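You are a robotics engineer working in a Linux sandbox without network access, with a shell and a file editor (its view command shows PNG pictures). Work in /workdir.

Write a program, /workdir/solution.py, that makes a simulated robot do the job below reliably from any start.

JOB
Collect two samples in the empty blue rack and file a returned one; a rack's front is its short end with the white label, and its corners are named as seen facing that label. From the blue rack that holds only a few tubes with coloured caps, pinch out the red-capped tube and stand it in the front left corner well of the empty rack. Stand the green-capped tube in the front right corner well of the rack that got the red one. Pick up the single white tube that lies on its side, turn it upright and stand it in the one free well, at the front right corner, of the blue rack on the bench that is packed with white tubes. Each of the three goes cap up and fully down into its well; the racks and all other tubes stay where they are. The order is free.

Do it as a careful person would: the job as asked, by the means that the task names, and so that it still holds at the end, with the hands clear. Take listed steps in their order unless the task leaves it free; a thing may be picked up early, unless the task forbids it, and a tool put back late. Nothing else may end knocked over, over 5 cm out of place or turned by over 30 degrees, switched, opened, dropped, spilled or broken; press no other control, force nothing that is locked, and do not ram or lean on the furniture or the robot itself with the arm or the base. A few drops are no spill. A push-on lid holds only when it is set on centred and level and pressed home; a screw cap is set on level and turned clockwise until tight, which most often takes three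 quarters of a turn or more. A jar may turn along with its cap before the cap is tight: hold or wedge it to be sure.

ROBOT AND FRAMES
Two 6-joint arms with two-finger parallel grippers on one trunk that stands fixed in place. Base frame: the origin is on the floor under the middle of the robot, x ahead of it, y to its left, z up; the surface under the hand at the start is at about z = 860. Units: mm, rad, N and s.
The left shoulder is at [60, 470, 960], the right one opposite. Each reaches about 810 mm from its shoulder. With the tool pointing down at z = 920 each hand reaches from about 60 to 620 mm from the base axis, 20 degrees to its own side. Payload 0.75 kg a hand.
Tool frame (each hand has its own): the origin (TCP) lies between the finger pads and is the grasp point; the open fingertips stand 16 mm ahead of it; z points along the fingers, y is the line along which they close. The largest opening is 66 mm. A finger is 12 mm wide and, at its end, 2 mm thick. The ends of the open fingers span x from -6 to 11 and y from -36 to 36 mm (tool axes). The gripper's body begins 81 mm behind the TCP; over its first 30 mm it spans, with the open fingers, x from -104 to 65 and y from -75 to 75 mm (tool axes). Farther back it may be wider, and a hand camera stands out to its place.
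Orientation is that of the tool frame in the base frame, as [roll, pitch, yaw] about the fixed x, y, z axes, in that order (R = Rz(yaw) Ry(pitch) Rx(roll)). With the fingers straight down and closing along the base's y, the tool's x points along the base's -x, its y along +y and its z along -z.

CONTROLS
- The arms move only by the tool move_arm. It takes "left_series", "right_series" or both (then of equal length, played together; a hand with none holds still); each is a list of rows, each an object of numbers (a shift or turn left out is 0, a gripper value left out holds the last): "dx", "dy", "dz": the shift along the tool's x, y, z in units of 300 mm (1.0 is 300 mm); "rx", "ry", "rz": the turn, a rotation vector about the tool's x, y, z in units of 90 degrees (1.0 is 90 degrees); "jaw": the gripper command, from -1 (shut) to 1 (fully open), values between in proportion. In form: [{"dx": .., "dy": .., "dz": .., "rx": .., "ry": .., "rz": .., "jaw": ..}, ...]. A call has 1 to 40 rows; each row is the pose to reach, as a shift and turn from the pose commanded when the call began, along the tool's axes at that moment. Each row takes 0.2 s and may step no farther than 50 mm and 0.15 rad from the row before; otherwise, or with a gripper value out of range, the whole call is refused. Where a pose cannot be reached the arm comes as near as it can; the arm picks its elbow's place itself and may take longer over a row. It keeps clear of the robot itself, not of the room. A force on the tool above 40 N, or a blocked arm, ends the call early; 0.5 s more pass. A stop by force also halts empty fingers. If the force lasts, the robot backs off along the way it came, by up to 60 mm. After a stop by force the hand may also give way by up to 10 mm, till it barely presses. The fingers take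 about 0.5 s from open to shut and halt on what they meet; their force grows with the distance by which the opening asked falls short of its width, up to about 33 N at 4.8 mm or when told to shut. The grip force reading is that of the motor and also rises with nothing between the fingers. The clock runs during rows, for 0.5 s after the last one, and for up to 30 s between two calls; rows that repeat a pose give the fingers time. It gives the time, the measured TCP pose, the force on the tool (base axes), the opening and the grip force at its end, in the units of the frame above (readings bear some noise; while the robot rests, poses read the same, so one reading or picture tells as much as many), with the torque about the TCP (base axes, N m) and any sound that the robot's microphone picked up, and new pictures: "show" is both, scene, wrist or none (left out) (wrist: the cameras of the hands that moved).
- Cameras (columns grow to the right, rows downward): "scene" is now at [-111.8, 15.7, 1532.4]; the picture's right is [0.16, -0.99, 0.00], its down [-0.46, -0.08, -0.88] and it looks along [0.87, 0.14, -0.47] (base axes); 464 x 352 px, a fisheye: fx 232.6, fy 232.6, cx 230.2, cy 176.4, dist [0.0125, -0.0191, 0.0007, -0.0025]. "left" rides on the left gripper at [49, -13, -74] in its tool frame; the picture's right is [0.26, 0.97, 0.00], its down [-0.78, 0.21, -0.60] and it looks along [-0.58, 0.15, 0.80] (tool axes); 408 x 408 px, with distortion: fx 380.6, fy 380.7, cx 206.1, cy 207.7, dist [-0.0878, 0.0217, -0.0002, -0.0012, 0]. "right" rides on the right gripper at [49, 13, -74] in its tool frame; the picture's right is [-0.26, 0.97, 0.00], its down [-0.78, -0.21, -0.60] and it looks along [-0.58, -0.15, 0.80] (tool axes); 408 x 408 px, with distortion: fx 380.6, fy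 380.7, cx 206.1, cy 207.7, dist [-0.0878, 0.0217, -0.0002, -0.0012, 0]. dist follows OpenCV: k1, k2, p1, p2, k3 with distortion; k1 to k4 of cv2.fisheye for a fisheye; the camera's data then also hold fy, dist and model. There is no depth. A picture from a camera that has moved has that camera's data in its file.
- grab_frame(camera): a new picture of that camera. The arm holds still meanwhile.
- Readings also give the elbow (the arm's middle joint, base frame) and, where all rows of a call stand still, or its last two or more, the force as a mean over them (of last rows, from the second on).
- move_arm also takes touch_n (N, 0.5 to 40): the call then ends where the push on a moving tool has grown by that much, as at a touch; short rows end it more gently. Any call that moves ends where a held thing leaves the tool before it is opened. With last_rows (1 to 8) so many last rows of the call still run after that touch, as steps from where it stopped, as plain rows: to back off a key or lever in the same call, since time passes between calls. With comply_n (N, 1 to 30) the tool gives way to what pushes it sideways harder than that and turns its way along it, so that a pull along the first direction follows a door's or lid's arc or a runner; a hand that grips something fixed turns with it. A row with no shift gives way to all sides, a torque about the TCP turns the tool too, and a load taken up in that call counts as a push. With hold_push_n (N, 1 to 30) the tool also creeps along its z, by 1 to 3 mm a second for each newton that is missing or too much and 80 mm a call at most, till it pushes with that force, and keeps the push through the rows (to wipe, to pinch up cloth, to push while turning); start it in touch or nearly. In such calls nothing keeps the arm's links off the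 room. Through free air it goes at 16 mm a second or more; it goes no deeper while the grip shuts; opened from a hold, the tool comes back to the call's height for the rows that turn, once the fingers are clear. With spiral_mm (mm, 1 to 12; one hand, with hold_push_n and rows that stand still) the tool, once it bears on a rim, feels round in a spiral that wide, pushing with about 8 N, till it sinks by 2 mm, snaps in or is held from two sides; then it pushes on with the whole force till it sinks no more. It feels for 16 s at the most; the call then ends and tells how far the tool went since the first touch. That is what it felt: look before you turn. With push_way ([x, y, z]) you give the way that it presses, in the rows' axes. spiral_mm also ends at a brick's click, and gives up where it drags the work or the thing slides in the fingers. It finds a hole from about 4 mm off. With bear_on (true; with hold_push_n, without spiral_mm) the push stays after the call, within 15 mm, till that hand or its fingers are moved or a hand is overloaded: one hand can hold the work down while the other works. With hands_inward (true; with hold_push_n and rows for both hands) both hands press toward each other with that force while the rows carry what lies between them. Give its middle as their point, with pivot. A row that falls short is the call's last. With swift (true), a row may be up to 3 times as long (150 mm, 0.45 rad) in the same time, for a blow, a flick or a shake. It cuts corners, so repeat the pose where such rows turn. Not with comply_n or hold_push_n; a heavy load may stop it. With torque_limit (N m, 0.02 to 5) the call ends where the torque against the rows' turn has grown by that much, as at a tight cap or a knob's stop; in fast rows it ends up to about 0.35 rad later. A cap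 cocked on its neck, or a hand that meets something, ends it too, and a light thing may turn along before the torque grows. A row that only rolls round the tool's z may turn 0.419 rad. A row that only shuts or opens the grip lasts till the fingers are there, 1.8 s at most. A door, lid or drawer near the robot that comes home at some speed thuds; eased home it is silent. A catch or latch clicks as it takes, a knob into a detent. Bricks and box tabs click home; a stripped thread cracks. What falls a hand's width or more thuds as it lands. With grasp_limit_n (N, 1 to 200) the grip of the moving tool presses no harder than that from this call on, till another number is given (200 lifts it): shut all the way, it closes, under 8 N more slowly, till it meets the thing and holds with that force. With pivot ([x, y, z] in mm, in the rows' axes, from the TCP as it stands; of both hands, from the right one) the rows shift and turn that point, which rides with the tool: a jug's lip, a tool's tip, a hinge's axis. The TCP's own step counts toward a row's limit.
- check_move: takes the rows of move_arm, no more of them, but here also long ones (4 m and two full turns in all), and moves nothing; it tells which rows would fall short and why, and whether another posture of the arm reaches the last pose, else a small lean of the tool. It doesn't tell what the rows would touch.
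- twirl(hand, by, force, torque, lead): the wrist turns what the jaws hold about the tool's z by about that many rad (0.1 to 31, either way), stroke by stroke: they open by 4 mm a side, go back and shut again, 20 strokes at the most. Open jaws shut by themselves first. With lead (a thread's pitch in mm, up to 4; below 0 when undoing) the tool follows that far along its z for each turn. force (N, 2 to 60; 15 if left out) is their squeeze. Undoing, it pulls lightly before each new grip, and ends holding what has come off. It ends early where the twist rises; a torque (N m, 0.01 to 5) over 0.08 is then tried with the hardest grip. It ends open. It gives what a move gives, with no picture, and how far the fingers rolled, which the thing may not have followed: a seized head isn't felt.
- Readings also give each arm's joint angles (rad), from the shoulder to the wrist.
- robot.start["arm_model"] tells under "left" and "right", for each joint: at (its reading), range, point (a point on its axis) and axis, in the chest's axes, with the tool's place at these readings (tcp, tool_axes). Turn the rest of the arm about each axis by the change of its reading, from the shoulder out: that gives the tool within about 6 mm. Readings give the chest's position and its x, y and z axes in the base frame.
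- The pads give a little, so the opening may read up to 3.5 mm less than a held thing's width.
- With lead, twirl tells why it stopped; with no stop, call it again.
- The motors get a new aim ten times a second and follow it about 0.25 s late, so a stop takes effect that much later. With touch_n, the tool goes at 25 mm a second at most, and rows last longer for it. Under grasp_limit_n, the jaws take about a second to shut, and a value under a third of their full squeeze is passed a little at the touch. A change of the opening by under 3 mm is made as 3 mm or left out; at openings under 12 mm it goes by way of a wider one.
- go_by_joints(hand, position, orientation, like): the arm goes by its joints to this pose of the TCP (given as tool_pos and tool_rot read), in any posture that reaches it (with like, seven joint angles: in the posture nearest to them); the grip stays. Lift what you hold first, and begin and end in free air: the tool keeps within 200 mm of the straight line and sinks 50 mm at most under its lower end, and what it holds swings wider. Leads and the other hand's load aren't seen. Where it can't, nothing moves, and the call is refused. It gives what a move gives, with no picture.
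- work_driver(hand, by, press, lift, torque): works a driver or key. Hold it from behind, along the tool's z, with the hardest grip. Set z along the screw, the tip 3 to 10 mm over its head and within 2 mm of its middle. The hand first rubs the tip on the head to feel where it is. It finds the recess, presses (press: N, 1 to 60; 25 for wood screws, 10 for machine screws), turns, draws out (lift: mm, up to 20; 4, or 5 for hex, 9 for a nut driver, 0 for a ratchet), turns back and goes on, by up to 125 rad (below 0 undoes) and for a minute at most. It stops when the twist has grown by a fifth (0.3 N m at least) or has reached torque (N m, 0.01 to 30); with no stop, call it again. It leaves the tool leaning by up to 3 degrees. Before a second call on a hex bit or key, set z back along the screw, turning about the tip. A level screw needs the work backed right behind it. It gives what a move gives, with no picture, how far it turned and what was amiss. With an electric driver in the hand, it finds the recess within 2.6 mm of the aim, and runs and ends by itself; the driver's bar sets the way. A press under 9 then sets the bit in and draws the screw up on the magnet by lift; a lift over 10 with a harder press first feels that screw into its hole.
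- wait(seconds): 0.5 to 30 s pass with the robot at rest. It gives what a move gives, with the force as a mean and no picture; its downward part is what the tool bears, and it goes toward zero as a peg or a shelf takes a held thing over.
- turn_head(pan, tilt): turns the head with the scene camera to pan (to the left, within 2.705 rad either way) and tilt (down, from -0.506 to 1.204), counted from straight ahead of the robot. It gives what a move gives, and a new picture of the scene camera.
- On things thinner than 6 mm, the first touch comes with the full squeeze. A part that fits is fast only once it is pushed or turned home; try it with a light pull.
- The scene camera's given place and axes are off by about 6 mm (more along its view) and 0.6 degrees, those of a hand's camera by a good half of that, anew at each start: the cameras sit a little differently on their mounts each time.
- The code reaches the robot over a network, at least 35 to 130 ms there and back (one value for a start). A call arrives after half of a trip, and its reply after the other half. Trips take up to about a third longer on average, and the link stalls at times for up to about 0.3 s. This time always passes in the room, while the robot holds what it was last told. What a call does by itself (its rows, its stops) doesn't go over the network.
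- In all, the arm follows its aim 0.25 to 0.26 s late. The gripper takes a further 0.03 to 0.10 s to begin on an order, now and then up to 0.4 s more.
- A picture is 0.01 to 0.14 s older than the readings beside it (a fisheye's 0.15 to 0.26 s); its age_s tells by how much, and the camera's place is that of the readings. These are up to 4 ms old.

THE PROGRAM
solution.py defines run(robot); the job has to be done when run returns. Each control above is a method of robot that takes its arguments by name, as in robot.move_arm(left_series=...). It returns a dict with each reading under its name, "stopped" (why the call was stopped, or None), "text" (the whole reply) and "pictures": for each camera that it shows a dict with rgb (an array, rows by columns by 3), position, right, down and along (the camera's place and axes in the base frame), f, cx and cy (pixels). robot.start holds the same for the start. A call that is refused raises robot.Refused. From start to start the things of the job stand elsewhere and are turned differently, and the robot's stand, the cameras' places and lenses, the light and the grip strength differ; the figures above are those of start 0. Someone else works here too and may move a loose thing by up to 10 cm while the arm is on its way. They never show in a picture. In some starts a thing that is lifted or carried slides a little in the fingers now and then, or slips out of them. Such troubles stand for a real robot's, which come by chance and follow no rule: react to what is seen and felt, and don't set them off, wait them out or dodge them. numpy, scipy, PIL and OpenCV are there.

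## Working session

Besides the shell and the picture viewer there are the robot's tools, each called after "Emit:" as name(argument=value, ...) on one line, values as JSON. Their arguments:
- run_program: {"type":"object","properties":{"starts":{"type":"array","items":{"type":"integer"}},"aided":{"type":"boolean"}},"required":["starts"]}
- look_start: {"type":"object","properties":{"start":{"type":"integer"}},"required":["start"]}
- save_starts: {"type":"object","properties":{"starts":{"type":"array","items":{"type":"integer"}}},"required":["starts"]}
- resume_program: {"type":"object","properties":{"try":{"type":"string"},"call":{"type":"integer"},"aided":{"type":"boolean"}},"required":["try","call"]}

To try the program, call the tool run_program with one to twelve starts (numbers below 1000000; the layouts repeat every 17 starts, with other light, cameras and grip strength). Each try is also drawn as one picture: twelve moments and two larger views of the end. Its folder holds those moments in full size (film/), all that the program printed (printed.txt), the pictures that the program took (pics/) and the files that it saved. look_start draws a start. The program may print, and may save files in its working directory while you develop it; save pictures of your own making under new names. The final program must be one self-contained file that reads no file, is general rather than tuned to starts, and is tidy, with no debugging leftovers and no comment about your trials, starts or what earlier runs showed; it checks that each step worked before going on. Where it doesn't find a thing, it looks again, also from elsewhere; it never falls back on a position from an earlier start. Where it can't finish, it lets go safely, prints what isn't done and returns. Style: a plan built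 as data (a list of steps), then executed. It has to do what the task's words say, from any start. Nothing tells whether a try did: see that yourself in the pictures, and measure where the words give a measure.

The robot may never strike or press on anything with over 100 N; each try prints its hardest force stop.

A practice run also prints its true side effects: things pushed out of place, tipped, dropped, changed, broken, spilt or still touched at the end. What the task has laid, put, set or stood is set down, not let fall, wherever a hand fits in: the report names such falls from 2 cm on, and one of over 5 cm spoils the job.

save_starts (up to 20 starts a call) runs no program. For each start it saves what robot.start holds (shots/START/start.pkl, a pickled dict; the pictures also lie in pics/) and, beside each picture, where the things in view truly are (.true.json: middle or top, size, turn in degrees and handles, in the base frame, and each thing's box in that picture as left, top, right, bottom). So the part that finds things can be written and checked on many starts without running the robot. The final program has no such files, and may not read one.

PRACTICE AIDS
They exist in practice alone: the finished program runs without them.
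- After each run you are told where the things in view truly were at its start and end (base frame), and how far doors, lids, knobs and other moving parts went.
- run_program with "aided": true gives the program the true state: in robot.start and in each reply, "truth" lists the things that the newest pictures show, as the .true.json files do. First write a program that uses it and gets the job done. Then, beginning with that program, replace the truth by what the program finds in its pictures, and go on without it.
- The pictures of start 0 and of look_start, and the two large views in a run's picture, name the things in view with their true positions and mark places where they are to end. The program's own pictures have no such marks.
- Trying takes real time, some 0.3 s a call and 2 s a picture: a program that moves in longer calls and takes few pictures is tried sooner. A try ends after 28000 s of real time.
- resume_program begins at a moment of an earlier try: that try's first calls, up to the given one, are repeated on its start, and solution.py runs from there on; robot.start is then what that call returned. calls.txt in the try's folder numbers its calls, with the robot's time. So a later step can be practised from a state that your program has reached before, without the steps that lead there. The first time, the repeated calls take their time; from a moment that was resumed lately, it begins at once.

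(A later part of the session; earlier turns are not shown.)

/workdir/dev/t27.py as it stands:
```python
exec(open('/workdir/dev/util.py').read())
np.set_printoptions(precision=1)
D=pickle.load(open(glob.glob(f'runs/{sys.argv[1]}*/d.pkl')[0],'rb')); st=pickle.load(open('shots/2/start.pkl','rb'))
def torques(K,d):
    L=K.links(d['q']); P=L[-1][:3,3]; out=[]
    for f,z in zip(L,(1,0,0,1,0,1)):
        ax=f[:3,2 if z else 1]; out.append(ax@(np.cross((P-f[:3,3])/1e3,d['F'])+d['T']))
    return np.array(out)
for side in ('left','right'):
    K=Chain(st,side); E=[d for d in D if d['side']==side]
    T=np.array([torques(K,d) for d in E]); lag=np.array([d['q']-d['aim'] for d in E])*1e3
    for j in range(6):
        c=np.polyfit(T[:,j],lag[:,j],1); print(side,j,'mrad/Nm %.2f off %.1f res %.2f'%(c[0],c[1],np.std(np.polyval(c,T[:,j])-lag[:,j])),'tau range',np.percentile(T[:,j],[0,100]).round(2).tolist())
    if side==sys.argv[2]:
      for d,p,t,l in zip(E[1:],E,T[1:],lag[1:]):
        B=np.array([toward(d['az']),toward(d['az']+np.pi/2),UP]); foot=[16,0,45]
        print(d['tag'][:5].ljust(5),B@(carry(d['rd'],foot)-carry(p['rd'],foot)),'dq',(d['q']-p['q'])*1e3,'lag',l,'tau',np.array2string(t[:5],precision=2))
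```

```bash
cd /workdir && python3 dev/t27.py 018 left | sed 's/  */ /g; s/\[ /[/g'
```

```text
left 0 mrad/Nm 2.59 off -0.9 res 1.59 tau range [-1.01, 1.19]
left 1 mrad/Nm 1.79 off 2.1 res 7.77 tau range [-4.12, 5.07]
left 2 mrad/Nm 1.55 off -4.1 res 4.53 tau range [-6.06, 6.53]
left 3 mrad/Nm 0.48 off 6.2 res 2.74 tau range [-0.23, 0.24]
left 4 mrad/Nm -1.34 off 7.4 res 4.06 tau range [-3.78, 4.49]
left 5 mrad/Nm -29.09 off -1.4 res 3.63 tau range [-0.13, 0.08]
run [3.6 -0.9 -17. ] dq [-2. 2.7 58.6 1.4 -79.3 0.4] lag [1.3 -7.6 -12.3 4.1 12.9 -0.2] tau [0.04 -3.53 -3.39 -0.05 -1.08]
down [-0.1 -0. -2.9] dq [-0. 0.5 8.9 0.1 -9.4 -0.2] lag [1.2 -8.2 -10.1 4.2 11.2 -0.3] tau [0.59 -4.12 -3.76 0.07 -1.14]
down [0.2 -0.3 -2.6] dq [-0.5 1.7 6. 0.4 -7.7 -0.7] lag [0.7 -7.6 -10.7 4.5 11.2 -1. ] tau [-0.26 -3.68 -3.6 -0.15 -1.17]
down [-0.1 -0. -2.6] dq [-0. 0.6 7.8 0.1 -8.4 -0.1] lag [0.6 -8.3 -9.3 4.6 10.5 -1.1] tau [0.49 -3.39 -3.36 0.07 -1.1 ]
down [0.8 -0.1 -2.5] dq [-0.2 4.1 1.8 0.1 -5.9 -0.3] lag [0.5 -5.4 -13.9 4.7 12.2 -1.3] tau [0.23 -3.4 -3.32 -0.02 -1.06]
down [-0.2 0.1 -2.4] dq [-0.4 0.3 7.6 1.5 -7.9 0.5] lag [0.1 -6.5 -12.5 6.2 11.9 -0.8] tau [0.11 -3.5 -3.51 -0.07 -1.17]
down [0.6 -0.2 -2.8] dq [-0.4 3.6 3.6 0.3 -7.2 -0.6] lag [-0.3 -4.3 -15.1 6.5 12.3 -1.4] tau [0.1 -4.01 -3.67 0.02 -1.11]
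down [-0.7 -0.3 -2.5] dq [-0.7 0.3 7.3 0.5 -5.6 -0.9] lag [-0.9 -5.4 -13.9 6.9 14.2 -2.2] tau [-0.15 -3.76 -3.52 -0.1 -1.06]
down [0.6 0.2 -2.5] dq [0.5 2.2 5.6 -0.2 -9.8 0.5] lag [-0.5 -4.8 -14.3 6.7 12. -1.7] tau [0.2 -3.33 -3.3 0.03 -1.06]
down [-0. 0.1 -1.8] dq [0.3 0.9 4.6 -0.1 -5.5 0.3] lag [-0.2 -5.5 -15.6 6.5 13.9 -1.4] tau [0.59 -3.96 -3.46 0.09 -0.97]
down [-0.4 -0.2 -2.6] dq [-0. 0.1 8.6 -1.2 -8.7 2.4] lag [-0.2 -7. -12.7 5.3 12.6 1. ] tau [0.04 -3.28 -3.42 -0.03 -1.16]
down [0.5 -0.1 -3. ] dq [-0.3 3.8 4.1 0.2 -7.8 -0.4] lag [-0.5 -5. -14.4 5.5 12.2 0.6] tau [0.77 -2.9 -2.92 0.15 -0.91]
down [-0.5 0.2 -2.7] dq [0.3 1.5 6.1 -0.1 -5.6 0.3] lag [-0.1 -5.3 -13.9 5.4 14.1 1. ] tau [0.26 -3.38 -3.04 0.04 -0.83]
down [0.1 -0. -1.9] dq [0. 0.2 6.9 0. -9. -0.1] lag [-0.1 -7. -12.6 5.4 12.4 1. ] tau [0.39 -2.86 -3.07 0.09 -1.03]
down [-0.1 -0.4 -2.3] dq [-0.9 1.3 5.6 0.7 -7. -1.3] lag [-1.1 -7.5 -12.4 6. 12.8 -0.3] tau [-0.49 -3.55 -3.33 -0.15 -0.98]
wait [-0.3 0.3 -0.9] dq [0.5 1.1 0.6 -0.3 0.3 0.7] lag [-0.5 -6.4 -11.7 5.7 13. 0.4] tau [-0.15 -2.77 -2.58 -0.08 -0.73]
wait [-0.2 0.3 -0.7] dq [0.5 -0.2 2.6 -0.3 -2.5 0.7] lag [0. -6.6 -9.1 5.4 10.6 1. ] tau [-0.21 -2.64 -2.06 -0.05 -0.4 ]
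wait [-0.3 0. -0.5] dq [0.1 0.1 1.2 -0. -0.3 0.1] lag [0.1 -6.5 -7.9 5.4 10.3 1.1] tau [0.51 -2.97 -2.11 0.1 -0.36]
wait [0.1 0. -0.5] dq [0. 0.9 0.3 -0. -1.2 0. ] lag [0.1 -5.6 -7.6 5.3 9.1 1.2] tau [-0.6 -1.82 -1.22 -0.23 -0.11]
tan [-0.1 0. -0.3] dq [-0. 1.3 -1.8 0. 2.5 0. ] lag [-0.9 -4.3 -9.4 6. 11.6 -0.2] tau [0.69 -1.2 0.79 0.12 1.05]
tan [0.1 -0.1 -0.8] dq [-0.1 0.9 1.3 0.1 -2.2 -0.2] lag [-2.1 -3.4 -8.1 6.8 9.4 -1.7] tau [-0.48 -0.5 1.88 -0.12 1.63]
tan [0.1 0.6 -0.1] dq [1.2 0.2 -0.1 -0.8 -0.2 1.6] lag [-1.9 -3.2 -8.2 6.7 9.2 -1.5] tau [-0.07 -0.77 1.03 0.06 1.09]
tan [-0.1 0.6 -0.2] dq [0.7 -0.2 1. 0.8 -0.8 0.1] lag [-2.2 -3.3 -7.2 8.2 8.4 -2.8] tau [-0.05 -2.36 -1.19 0.07 0.01]
tan [-0.1 0.4 -0.2] dq [0.7 1.3 -2.1 -0.5 2.8 1. ] lag [-2.5 -2.1 -9.3 8.4 11.2 -3.1] tau [-0.4 -2.64 -2.85 -0.03 -0.99]
tan [-0.1 0.3 -0.2] dq [0.7 -0.3 1.2 -0.4 -0.9 0.9] lag [-2.9 -2.4 -8.1 8.7 10.3 -3.6] tau [-0.66 -2.91 -3.36 -0.09 -1.24]
tan [-0.2 0.1 -0.3] dq [0.2 -0.4 1.6 -0.1 -1.2 0.3] lag [-3.7 -2.7 -6.5 9.2 9.1 -4.7] tau [-0.69 -2.46 -2.47 -0.11 -0.73]
tan [0.1 0.4 -0.2] dq [0.9 0.4 0. -0.6 -0.4 1.2] lag [-3.8 -2.3 -6.5 9.3 8.6 -4.8] tau [-0.41 -3. -3.81 -0.05 -1.53]
tan [-0.1 0.3 -0.2] dq [0.7 -0.3 1.2 -0.4 -0.9 0.9] lag [-4.1 -2.6 -5.3 9.5 7.7 -5.3] tau [0.02 -2.47 -2.83 0.12 -0.97]
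tan [-0.1 0.1 -0.2] dq [0.1 -0.1 0.9 -0.1 -0.8 0.2] lag [-3. -2.8 -4.4 8.7 7. -3.8] tau [-0.27 -2.94 -3.24 -0.02 -1.12]
tan [-0.1 0.1 -0.2] dq [-0.3 0.4 -0.3 1.5 0.9 -1.3] lag [-2.2 -2.3 -4.7 9.6 7.9 -3.7] tau [-0.62 -1.53 -0.98 -0.09 -0.06]
tan [0.2 -0.3 -0.2] dq [0.3 0.8 -0.7 -2.8 -0.1 2.1] lag [-0.9 -1.5 -5.4 6.1 7.7 -0.2] tau [-0.34 -0.92 0.44 -0.07 0.74]
tan [0. 0. -0.1] dq [0. 0.1 0.2 0. -0.3 -0. ] lag [0.2 -1.4 -5.2 5.4 7.5 1.2] tau [0.56 -2.56 -2.81 0.13 -0.97]
tan [-0.1 0.1 -0.2] dq [0.1 -0.1 0.9 -0.1 -0.8 0.2] lag [1.3 -1.6 -4.3 4.7 6.7 2.7] tau [0.28 -1.52 -0.75 0.05 0.15]
tan [0. -0.1 -0.1] dq [-0.3 0.2 0.1 0.2 -0.2 -0.4] lag [2.1 -1.4 -4.2 4.2 6.4 3.6] tau [0.59 -0.87 0.11 0.11 0.4 ]
tan [-0.2 -1.1 -0.1] dq [-2.3 -0.6 1.3 1.5 -0.7 -3. ] lag [0.8 -2. -2.9 5. 5.8 2. ] tau [0.36 -1.21 -1.05 0.04 -0.27]
tan [0. -0.5 -0.1] dq [-1. 0.1 0.2 0.7 -0.3 -1.4] lag [0.8 -1.9 -2.7 5. 5.5 2. ] tau [0.53 -0.57 1.67 0.11 1.41]
tan [0. 0. -0.1] dq [0. 0.1 0.2 0. -0.3 -0. ] lag [1.9 -1.8 -2.5 4.3 5.2 3.4] tau [1.07 0.18 1.85 0.21 1.28]
tan [0. -0.1 0. ] dq [-0.3 0.1 -0.1 0.2 0.1 -0.4] lag [2.6 -1.7 -2.6 3.8 5.2 4.3] tau [0.19 -0.19 1.79 -0.01 1.38]
tan [-0. -0.2 0.1] dq [-0.5 -0.2 -0. 0.3 0.2 -0.6] lag [3.2 -2. -2.6 3.5 5.4 5.1] tau [0.47 0.74 2.85 0.05 1.66]
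tan [0.1 -0.4 0. ] dq [-0.9 0.2 -0.4 0.6 0.2 -1.1] lag [3.4 -1.7 -3. 3.3 5.6 5.3] tau [0.73 -0.04 2.01 0.17 1.48]
tan [0.1 -0.8 0. ] dq [-1.7 0.5 -0.8 1.1 0.3 -2.3] lag [2.7 -1.3 -3.8 3.8 5.9 4.4] tau [1.11 0.31 1.84 0.2 1.24]
tan [-0. -0.4 0. ] dq [-0.8 -0. 0.1 0.5 -0. -1. ] lag [3. -1.3 -3.7 3.6 5.9 4.8] tau [0.6 0.04 1.8 0.06 1.28]
tan [0.1 -0.8 -0.3] dq [-1.7 0.7 -0.2 1.1 -0.5 -2.3] lag [2.3 -0.6 -3.8 4.1 5.3 3.9] tau [0.27 -1.33 -0.73 0. 0. ]
tan [-0.1 -0.1 -0.1] dq [-0.2 -0.1 0.6 0.1 -0.4 -0.2] lag [3.1 -0.7 -3.2 3.5 4.9 5. ] tau [-0.08 -0.88 -0.69 -0.08 -0.12]
tan [0. 0. -0.1] dq [0. 0.1 0.2 0. -0.3 -0. ] lag [2.1 -0.7 -3. 4.2 4.6 3.7] tau [0.4 -1.08 -0.39 0.09 0.15]
tan [-0.2 -0.1 -0.1] dq [-0.2 1. -1.9 0.1 2.9 -0.2] lag [0.9 0.3 -5. 4.9 7.5 2.1] tau [0.52 -0.56 0.41 0.07 0.47]
tan [0. 0.1 -0.1] dq [-0.8 0.1 0.2 3.2 -0.3 -2.8] lag [-1. 0.4 -4.7 8.8 7.2 -2. ] tau [-0.15 -0.33 0.9 -0.1 0.72]
tan [0.1 -0.1 0. ] dq [-0.1 0.3 -0.5 0.1 0.2 -0.2] lag [-2.2 0.7 -5.2 9.5 7.4 -3.5] tau [-0.21 0.17 1.69 -0.05 1.13]
tan [0. 0. -0.1] dq [0. 0.1 0.2 0. -0.3 -0. ] lag [-3.2 0.8 -5. 10.2 7.2 -4.9] tau [-0.51 -0.04 1.5 -0.11 1.03]
tan [0. 0. 0.] dq [0. 0. 0. 0. 0. 0.] lag [-4.3 0.8 -5. 10.9 7.2 -6.3] tau [-0.14 -0.43 0. 0.03 0.16]
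tan [0.2 0.2 -0. ] dq [1.3 0.6 -1. -3.5 0.4 3.5] lag [-4. 1.4 -6.1 8.1 7.6 -4.2] tau [-0.1 -0.77 -0.21 0.03 0.12]
tan [-0.3 1.3 0.1] dq [1.7 -1.3 1.8 1.5 -0.5 0.5] lag [-3.3 0.1 -4.3 10.3 7. -5. ] tau [-0.29 -0.35 0.73 0.01 0.69]
tan [-0.1 -0. -0.1] dq [1. -0.2 0.7 -3.3 -0.5 3. ] lag [-3.4 -0.1 -3.6 7.7 6.6 -3.4] tau [-0.74 -0.66 0.27 -0.17 0.44]
tan [0.1 0.1 0. ] dq [0.2 0.2 -0.3 -0.1 0.1 0.2] lag [-4.2 0.1 -3.9 8.3 6.7 -4.5] tau [-0.07 -0.16 0.63 0.03 0.53]
tan [0.2 0.8 -0.3] dq [1.7 1. -0.6 -1.1 -0.4 2.2] lag [-3.6 1.1 -4.6 7.8 6.3 -3.7] tau [-0.39 -0.54 0.19 -0.03 0.35]
tan [-0.1 0.1 -0.1] dq [0.1 -0.2 0.7 -0.1 -0.5 0.2] lag [-4.5 0.9 -3.9 8.4 5.9 -4.9] tau [-1.01 -0.43 0.42 -0.21 0.5 ]
tan [0.1 0.1 0. ] dq [0.2 0.2 -0.3 -0.1 0.1 0.2] lag [-5.4 1.1 -4.2 9. 6. -6. ] tau [-0.22 -0.53 0.11 0.03 0.28]
tan [-0.2 1.1 -0.2] dq [1.2 -0.4 1.4 1.9 -1. -0.2] lag [-5.2 0.7 -2.8 11.6 5. -7.6] tau [-0.32 0.13 1.06 -0.02 0.64]
top [-4.2 -0.7 55.8] dq [4. -30.1 -144.4 -15.2 189.6 -1.9] lag [0.2 29.2 10. 1.2 -1.2 11. ] tau [-0.05 4.74 3.64 0.09 0.86]
run [1.9 -0.4 -12.6] dq [-0.2 -2.2 50.7 -0.8 -63.5 -5.7] lag [-0.1 23.2 -16.7 0.7 16.5 4.8] tau [-0.32 -1.44 -5.61 -0.15 -3.59]
down5 [0. -0.2 -4.5] dq [-0.3 -0.7 17.2 0.2 -19.5 -0.3] lag [-0.4 20.9 -13.6 0.9 12.8 4.4] tau [0.22 -1.59 -5.38 -0.01 -3.31]
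down5 [1.1 0.1 -1.8] dq [-0.7 -0. 8.1 2.9 -14. -4. ] lag [-1.2 18.9 -19.3 3.8 14.4 0.3] tau [0.05 -2.43 -5.2 -0.04 -2.84]
down5 [-0.3 0. -4.4] dq [0. 0. 15.1 -0. -16.1 0.1] lag [-1.1 16.7 -17.5 3.8 13.8 0.3] tau [0.54 -2.03 -4.69 0.08 -2.56]
down5 [-1. -0. -6.] dq [-0. -0.1 20. -0. -18.9 0. ] lag [-1.2 14.2 -10.5 3.9 10.3 0.2] tau [0.61 -1.34 -3.52 0.14 -1.89]
down5 [-0.5 -0. -4.1] dq [-0. -0.1 14.3 -0. -15.2 0. ] lag [-1.2 11.4 -8.7 4. 10.3 0.1] tau [-0.18 -1.64 -4.71 -0.1 -2.67]
down5 [0.5 -0.1 -1.2] dq [0.2 -1. 7.4 -1.4 -11.3 1.1] lag [-1. 7.3 -13.4 2.6 14.1 1.1] tau [0.15 -2.64 -4.57 -0.03 -2.23]
down5 [-0. -0.1 -4.5] dq [-0.2 -0.1 16.7 0.1 -20.6 -0.2] lag [-1.2 4. -8.5 2.8 8.5 0.7] tau [0.16 -2.77 -4.22 0.05 -1.9 ]
down5 [-0.6 0.1 -3.7] dq [0.1 0.5 11.8 -0.1 -12.3 0.2] lag [-1.1 1. -8.1 2.8 11.1 0.8] tau [-0.5 -2.46 -3.88 -0.18 -1.73]
still [-0.1 0.1 -0.3] dq [0.1 -0.1 1.1 -0.1 -1.1 0.2] lag [-1. 0.9 -6.9 2.7 10. 1. ] tau [0.35 -2.65 -3.73 0.03 -1.56]
still [-0.1 0.1 -0.2] dq [0.1 -0.1 0.9 -0.1 -0.8 0.2] lag [-0.8 0.8 -6. 2.6 9.2 1.2] tau [-0.09 -2.66 -3.83 -0.04 -1.63]
still [0.1 0. -0.3] dq [0. 0.7 -0.1 -0. -0.6 0.1] lag [-0.8 1.5 -6.1 2.6 8.6 1.2] tau [-0.39 -2.19 -3.14 -0.11 -1.33]
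top [-2. 0.8 42.4] dq [-3.9 -1.1 -152.5 14.6 186.6 -0.8] lag [1.3 24.9 20.6 7.4 -8.5 -10.3] tau [0.86 5.07 4.08 0.08 1.07]
run [2.1 -0.6 -13.4] dq [-0.3 -0.2 49.9 -2.2 -63.8 8.2] lag [1. 20.9 -6.9 5. 8.9 -1.7] tau [0.05 -1.73 -6.06 0.07 -3.78]
shoul [0.6 0.1 -2. ] dq [0.2 0.4 7. -0.1 -10.4 0.1] lag [1.1 16.3 0.1 4.9 -1.5 -1.6] tau [0.32 -1.33 -5.56 0.1 -3.54]
shoul [-0.1 -0.1 0. ] dq [-0.2 -0.2 0.3 0.1 -0.1 -0.2] lag [1. 11.1 0.4 5. -1.6 -1.8] tau [0.88 0.14 -1.22 0.22 -1.15]
shoul [-0.9 -0. -0.7] dq [-0.5 -1.4 4. 1.6 -0.5 -1.4] lag [0.4 4.7 4.4 6.6 -2.1 -3.2] tau [0.69 0.44 0.17 0.1 -0.21]
shoul [-0.9 -0. -0.4] dq [-1.1 0.6 -1.3 3.1 5.6 -2.6] lag [-0.7 0.3 3.1 9.6 3.5 -5.8] tau [0.52 -0.8 -1.14 0.12 -0.29]
shoul [0.3 0.4 0.2] dq [0.1 -0.4 0.7 1.8 -2.3 -0.1] lag [-0.6 -5.1 3.8 11.5 1.2 -5.9] tau [1.19 1.55 4.23 0.24 2.42]
shoul [-0. -0.1 -0.3] dq [-0.1 1.7 -2.3 0.1 2.6 -0.1] lag [-0.7 -8.5 1.6 11.5 3.8 -6.1] tau [0.03 1.2 4.35 0.06 2.71]
shoul [0.1 -0.3 -0.7] dq [-0.7 0.7 1.1 0.4 -1.9 -0.9] lag [-1.5 -12.7 2.7 12. 2. -6.9] tau [0.03 -2.07 -0.75 0.11 0.46]
shoul [0.5 -0. -3.3] dq [0.1 7.1 -1.9 -0.6 -0.2 1.4] lag [-1.3 -10.6 0.8 11.4 1.7 -5.6] tau [-0.26 -1.87 -0.15 0.01 0.78]
shoul [-0.4 -1. -5.6] dq [0.6 9. 0.7 -6.5 0.3 0.8] lag [-0.7 -6.6 1.5 4.9 2. -4.8] tau [-0.83 1.35 4.82 -0.18 2.98]
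shoul [0.3 -0.1 0.1] dq [-0.2 0.5 -0.8 0.1 -0.7 -0.2] lag [-0.9 -11.1 0.7 5. 1.3 -5.1] tau [-0.2 -2.71 -2.38 0.02 -0.54]
shoul [-0.4 0.9 -4. ] dq [-0.4 6. 1.5 5.2 -0.6 -1.5] lag [-1.3 -10.1 2.3 10.2 0.7 -6.6] tau [0.57 -0.91 1.4 0.1 1.47]
shoul [0.2 -0. -2.2] dq [-0. 4.3 -0.4 0.1 -0.8 -0.1] lag [-1.3 -10.8 1.8 10.2 -0.1 -6.6] tau [-0.01 -1.14 0.5 0.09 1.02]
shoul [0.1 -0.2 -2.7] dq [-0.4 4.7 0.2 0.3 -0.9 -0.5] lag [-1.7 -11.1 2. 10.5 -1. -7.1] tau [-0.17 -1. 0.66 -0.01 1.04]
shoul [-0.8 -1.3 -6.1] dq [0. 11.4 -2.7 -6.3 5.3 0.1] lag [-1.7 -4.7 -0.6 4.2 4.3 -7. ] tau [-0.48 2.1 6.53 -0.06 4.05]
right 0 mrad/Nm 4.78 off -3.4 res 1.58 tau range [-0.63, 0.74]
right 1 mrad/Nm 3.93 off -1.8 res 6.08 tau range [-2.73, 3.49]
right 2 mrad/Nm 1.73 off -0.8 res 2.92 tau range [-5.04, 2.9]
right 3 mrad/Nm -1.06 off 4.7 res 1.44 tau range [-0.29, 0.37]
right 4 mrad/Nm -1.49 off 1.0 res 2.34 tau range [-3.09, 1.63]
right 5 mrad/Nm 31.17 off -3.1 res 2.68 tau range [-0.1, 0.05]
```

```bash
cd /workdir && ls && wc -l src/*.py && cat dev/mk.sh && cat src/a_geom.py src/c_arm.py
```

```text
__pycache__
dev
pics
runs
shots
solution.py
src
start0
  125 src/a_geom.py
  568 src/b_vision.py
  200 src/c_arm.py
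  100 src/d_world.py
  236 src/e_look.py
  261 src/f_hands.py
   78 src/g_job.py
 1568 total
#!/bin/bash
cd /workdir; cat src/[a-y]_*.py "$@" > solution.py; python3 -m py_compile solution.py
"""Moves the red and the green sample tube into the empty rack and files the lying white tube in the packed rack.

The racks' regular wells tell each hand camera exactly where it is. A tube in the fingers is measured by both
hand cameras together and is then lowered in short, corrected steps. Lengths are in mm, angles in rad.
"""
from dataclasses import dataclass, field, replace
from itertools import islice, product

import cv2
import numpy as np
from scipy.ndimage import map_coordinates
from scipy.optimize import least_squares, minimize
from scipy.spatial import cKDTree
from scipy.spatial.transform import Rotation

BENCH_Z = 860.0
RACK_HEIGHT = 25.0
RACK_Z = BENCH_Z + RACK_HEIGHT
PITCH = 9.0
COLUMNS, ROWS = 8, 12
RACK_HALF = np.array([43.0, 64.0])
LABEL = np.array([0.0, 63.0, -16.0])
WELL_DEPTH = 23.0
TUBE_LENGTH = 42.0
TUBE_RADIUS = 3.8
TUBE_PROFILE = np.array([(0, 2.8), (3.5, 3.55), (21.5, 3.55), (24, 4.05), (41, 4.15), (42, 3.6)])
LIQUID = np.linspace(4, 14, 5)
CAP_Z = TUBE_LENGTH - WELL_DEPTH
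FRONT_LEFT, FRONT_RIGHT = (0, 0), (COLUMNS - 1, 0)

FULL_OPENING = 66.0
PINCH_OPENING = 20.0
GRIP_WIDTHS = (3.0, 10.5)
FINGERTIP = np.array([4.0, 0.0, 16.0])
FINGER_OUTLINE = np.array([[-12.97, 3.25, -17.0], [-1.06, -0.13, 15.45], [8.98, 0.17, 16.74], [15.01, 16.86, -17.0]])
UP = np.array([0.0, 0.0, 1.0])
TRAVEL_Z = RACK_Z + CAP_Z + 20


class Trouble(Exception):
    """A step did not work out."""


# ---------------------------------------------------------------- geometry

def turn(vector):
    return Rotation.from_rotvec(vector).as_matrix()


def turn_vector(matrix):
    return Rotation.from_matrix(matrix).as_rotvec()


def pose(rotation=None, position=(0, 0, 0)):
    result = np.eye(4)
    if rotation is not None:
        result[:3, :3] = rotation
    result[:3, 3] = position
    return result


def inverse(frame):
    return pose(frame[:3, :3].T, -frame[:3, :3].T @ frame[:3, 3])


def carry(frame, points):
    return np.asarray(points, float) @ frame[:3, :3].T + frame[:3, 3]


def shifted(frame, shift):
    return pose(frame[:3, :3], frame[:3, 3] + shift)


def nudged(frame, step, about):
    """The frame after a shift (step[:3]) and a turn (step[3:]) about a point."""
    rotation = turn(step[3:])
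    return pose(rotation, about - rotation @ about + step[:3]) @ frame


def difference(frame, other, about):
    """The step that nudges other into frame."""
    change = frame @ inverse(other)
    return np.r_[carry(change, about) - about, turn_vector(change[:3, :3])]


def level(x, y, z, yaw):
    return pose(turn(UP * yaw), (x, y, z))


def heading(vector):
    return float(np.arctan2(vector[1], vector[0]))


def wrapped(angle):
    return (angle + np.pi) % (2 * np.pi) - np.pi


def unit(vector):
    return vector / np.linalg.norm(vector, axis=-1, keepdims=True)


def toward(azimuth):
    return np.array([np.cos(azimuth), np.sin(azimuth), 0.0])


def apart(point, other):
    """The level distance between two points."""
    return float(np.hypot(*(point[:2] - other[:2])))


def leaning(azimuth, lean):
    """Tool axes with the fingers down, leaning toward the azimuth, which is also where the camera looks."""
    return turn(UP * azimuth) @ turn([0, -lean, 0]) @ np.diag([-1.0, 1.0, -1.0])


def placed(rotation, tool_point, position):
    """The tool pose that puts a point of the tool at a position."""
    return pose(rotation, position - rotation @ tool_point)


def well_centre(well, height=0.0):
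    """In a rack's frame: x to the right, y from front to back, z up from the middle of its top."""
    return np.array([(well[0] - (COLUMNS - 1) / 2) * PITCH, (well[1] - (ROWS - 1) / 2) * PITCH, height])


# ---------------------------------------------------------------- the arms

HAND_BALLS = np.array([(x, y, z, 25.0) for x in (-79, -40, 0, 40) for y in (-50, -17, 17, 50) for z in (-106, -135)]
                      + [(49, 0, -85, 28), (0, 0, -170, 55), (0, -35, -60, 25), (0, 35, -60, 25)])
FINGER_BALLS = np.array([(0, -25, -15, 30), (0, 25, -15, 30), (10, 0, 20, 25)])


def gap(balls, others):
    distances = np.linalg.norm(balls[:, None, :3] - others[:, :3], axis=2)
    return float((distances - balls[:, 3:] - others[:, 3]).min())


def shortfall(value, wanted, scale):
    return max(0.0, (wanted - value) / scale) ** 2


class Chain:
    """An arm's kinematics. Its joints are waist, shoulder, elbow (0 when straight), forearm roll, wrist and hand roll."""

    def __init__(self, start, side):
        model = start["arm_model"][side]
        shoulder, elbow, wrist = (np.array(model["point"][k], float) for k in (1, 3, 5))
        self.shoulder = shoulder @ np.array(start["chest axes"], float) + start["chest position"]
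        self.upper, self.fore, self.hand = np.linalg.norm([elbow - shoulder, wrist - elbow, model["tcp"] - wrist], axis=1)

    def links(self, joints):
        """The frames after each joint and that of the tool."""
        frame, frames = pose(None, self.shoulder), []
        for angle, about_z, length in zip(joints, (1, 0, 0, 1, 0, 1), (0, 0, self.upper, self.fore, 0, 0)):
            c, s = np.cos(angle), np.sin(angle)
            rotation = [[c, -s, 0], [s, c, 0], [0, 0, 1]] if about_z else [[c, 0, s], [0, 1, 0], [-s, 0, c]]
            frame = frame @ pose(rotation, (0, 0, length))
            frames.append(frame)
        return frames + [frame @ pose(None, (0, 0, self.hand))]

    def tool(self, joints):
        return self.links(joints)[-1]

    def joints(self, tool):
        """Out of reach, the elbow comes out as 0."""
        span = tool[:3, 3] - self.hand * tool[:3, 2] - self.shoulder
        elbow = np.arccos(np.clip((span @ span - self.upper ** 2 - self.fore ** 2) / (2 * self.upper * self.fore), -1, 1))
        shoulder = (np.arctan2(np.hypot(*span[:2]), span[2])
                    - np.arctan2(self.fore * np.sin(elbow), self.upper + self.fore * np.cos(elbow)))
        wrist = (turn(UP * heading(span)) @ turn([0, shoulder + elbow, 0])).T @ tool[:3, :3]
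        return np.array([heading(span), shoulder, elbow, np.arctan2(wrist[1, 2], wrist[0, 2]),
                         np.arccos(np.clip(wrist[2, 2], -1, 1)), np.arctan2(wrist[2, 1], -wrist[2, 0])])


class Arm:
    """One arm. Poses given to it and taken from it are true poses, as far as its reading errors are known.
    held is the pose of the tube in its fingers, in the tool frame."""

    LEAST_LAG = np.array([[-3, -9, -8, -4, -5, -6], [3, 22, 9, 5, 6, 6]]) / 1000

    def __init__(self, robot, side):
        self.robot, self.side, self.chain = robot, side, Chain(robot.start, side)
        self.errors = np.zeros(12)
        self.lag = self.LEAST_LAG.copy()
        self.read(robot.start)
        self.command = self.reading
        self.held = None
        self.mount = self.given_mount = inverse(self.reading) @ camera_pose(robot.start["pictures"][side])

    def read(self, reply):
        axes = Rotation.from_euler("xyz", reply[f"{self.side}_tool_rot"]).as_matrix()
        self.reading = pose(axes, reply[f"{self.side}_tool_pos"])
        self.joints = self.chain.joints(self.reading)
        self.opening = reply[f"{self.side}_width"]

    def tool(self, joints=None, errors=None):
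        joints = self.joints if joints is None else joints
        errors = self.errors if errors is None else errors
        return nudged(self.chain.tool(joints + errors[:6]), errors[6:], self.chain.shoulder)

    def joints_for(self, tool):
        return self.chain.joints(inverse(nudged(np.eye(4), self.errors[6:], self.chain.shoulder)) @ tool) - self.errors[:6]

    def strain(self, tool):
        """How awkward a pose is for the arm: about 1 when it is near a limit, far more beyond."""
        _, shoulder, elbow, forearm, wrist, roll = self.joints_for(tool)
        excess = np.array([(1.05 - elbow) / 0.3, (elbow - 2.3) / 0.3, (shoulder - 1.1) / 0.2, (0.7 - wrist) / 0.3,
                           (wrist - 1.85) / 0.2, (abs(forearm) - 1.0) / 0.8, (abs(roll) - 2.3) / 0.5])
        return float((np.maximum(excess, 0) ** 3).sum() + 0.1 * forearm ** 2 + 0.02 * roll ** 2)

    def bearing(self, point):
        return heading(point - self.chain.shoulder)

    def bulk(self, tool, fingers=True):
        """Balls (centre, radius) that cover the hand and the forearm."""
        links = self.chain.links(self.joints_for(tool))
        forearm = np.linspace(links[2][:3, 3], links[3][:3, 3], 5)
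        hand = np.vstack([HAND_BALLS, FINGER_BALLS]) if fingers else HAND_BALLS
        return np.r_[np.c_[carry(tool, hand[:, :3]), hand[:, 3]], np.c_[forearm, np.full(5, 45.0)]]

    def leeway(self, tool, other, fingers=True):
        """The least gap to the other arm on the way to a pose."""
        obstacle = other.bulk(other.tool(), fingers)
        way = np.linspace(self.joints, self.joints_for(tool), 9)[1:]
        return min(gap(self.bulk(self.tool(joints), fingers), obstacle) for joints in way)

    def lowest(self):
        """The height of the fingertips or of the held tube, whichever is lower."""
        points = [FINGERTIP] if self.held is None else [FINGERTIP, *on_axis(self.held, [0, TUBE_LENGTH])]
        return carry(self.tool(), points)[:, 2].min()

    def camera(self, picture):
        return self.tool(picture.joints) @ self.mount

    def picture(self):
        data = self.robot.grab_frame(camera=self.side)["pictures"][self.side]
        self.reading = camera_pose(data) @ inverse(self.given_mount)
        self.joints = self.chain.joints(self.reading)
        return Picture(data, self.joints, self.opening)

    def play(self, commands, opening=None, **options):
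        """Commands these poses one after the other and tells whether the arm got through them."""
        for first in range(0, len(commands), 40):
            rows = []
            for command in commands[first:first + 40]:
                step = inverse(self.command) @ command
                values = np.r_[step[:3, 3] / 300, turn_vector(step[:3, :3]) / (np.pi / 2)].tolist()
                rows.append(dict(zip(("dx", "dy", "dz", "rx", "ry", "rz"), values)))
                if opening is not None:
                    rows[-1]["jaw"] = float(2 * opening / FULL_OPENING - 1)
            reply = self.robot.move_arm(**{f"{self.side}_series": rows}, **options)
            self.read(reply)
            self.command = command
            self.last = reply
            if reply["stopped"]:
                self.command = self.reading
            if self.held is not None and self.opening < GRIP_WIDTHS[0]:
                self.held = None
                raise Trouble("the tube slipped out of the fingers")
            if reply["stopped"]:
                return False
        return True

    def set_opening(self, opening):
        self.play([self.command] * 3, opening)

    def grip(self, tube):
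        """Shuts the fingers on a tube at this pose; they draw it into their middle plane."""
        self.set_opening(0)
        if not GRIP_WIDTHS[0] < self.opening < GRIP_WIDTHS[1]:
            self.set_opening(PINCH_OPENING)
            raise Trouble("the fingers did not close on the tube")
        self.held = inverse(self.tool()) @ tube
        self.held[:3, :3] = turn(np.cross(self.held[:3, 2], unit(self.held[:3, 2] * [1, 0, 1]))) @ self.held[:3, :3]
        self.held[1, 3] = 0

    def release(self):
        self.held = None
        self.set_opening(PINCH_OPENING)

    def sweep(self, tool, opening=None, pace=1.0):
        """Goes to a pose with all joints turning evenly and the height changing evenly, allowing for friction."""
        start, goal = self.chain.joints(self.command), self.joints_for(tool)
        goal = goal - np.where(goal > self.joints, *self.LEAST_LAG)
        end = self.chain.tool(goal)
        parts = np.linspace(0, 1, 9)[:, None]
        path = [self.chain.tool(joints) for joints in start + parts * (goal - start)]
        steps = np.array([difference(b, a, a[:3, 3]) for a, b in zip(path, path[1:])])
        count = 8 / pace * max(np.linalg.norm(steps[:, :3], axis=1).max() / 30, np.linalg.norm(steps[:, 3:], axis=1).max() / 0.11)
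        commands = []
        for part in np.linspace(0, 1, int(count) + 3)[1:]:
            eased = part + 0.25 * np.sin(np.pi * part) * part
            command = self.chain.tool(start + eased * (goal - start))
            command[2, 3] = self.command[2, 3] + eased * (end[2, 3] - self.command[2, 3])
            commands.append(command)
        self.lag = self.LEAST_LAG.copy()
        return self.play(commands, opening)

    def shift(self, shift, stride=10.0, **options):
        """Shifts the command without turning it, and learns how far each joint lags."""
        before = self.joints
        parts = np.linspace(0, 1, int(np.linalg.norm(shift) / stride) + 2)[1:]
        arrived = self.play([shifted(self.command, part * shift) for part in parts], **options)
        lag, moved = self.joints - self.chain.joints(self.command), self.joints - before
        self.lag = np.array([np.where(moved > 0.002, lag, np.minimum(self.lag[0], lag)),
                             np.where(moved < -0.002, lag, np.maximum(self.lag[1], lag))])
        return arrived

    def creep(self, point, goal, weights=(1, 1, 0.3)):
        """A short step that brings a point of the tool to the goal; gives the error that is left.
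        Each joint sticks until its command is far enough ahead."""
        def miss(shift):
            aim = self.chain.joints(shifted(self.command, shift))
            return goal - carry(self.tool(np.clip(self.joints, aim + self.lag[0], aim + self.lag[1])), point)

        plain = goal - carry(self.tool(), point)
        shift, tried = plain, []
        for _ in range(30):
            error = miss(shift)
            tried.append((np.linalg.norm(np.r_[error * weights, 0.04 * (shift - plain)]), *shift))
            shift = shift + 0.6 * error * weights
        self.shift(np.array(min(tried)[1:]), stride=4.0)
        return carry(self.tool(), point) - goal
```

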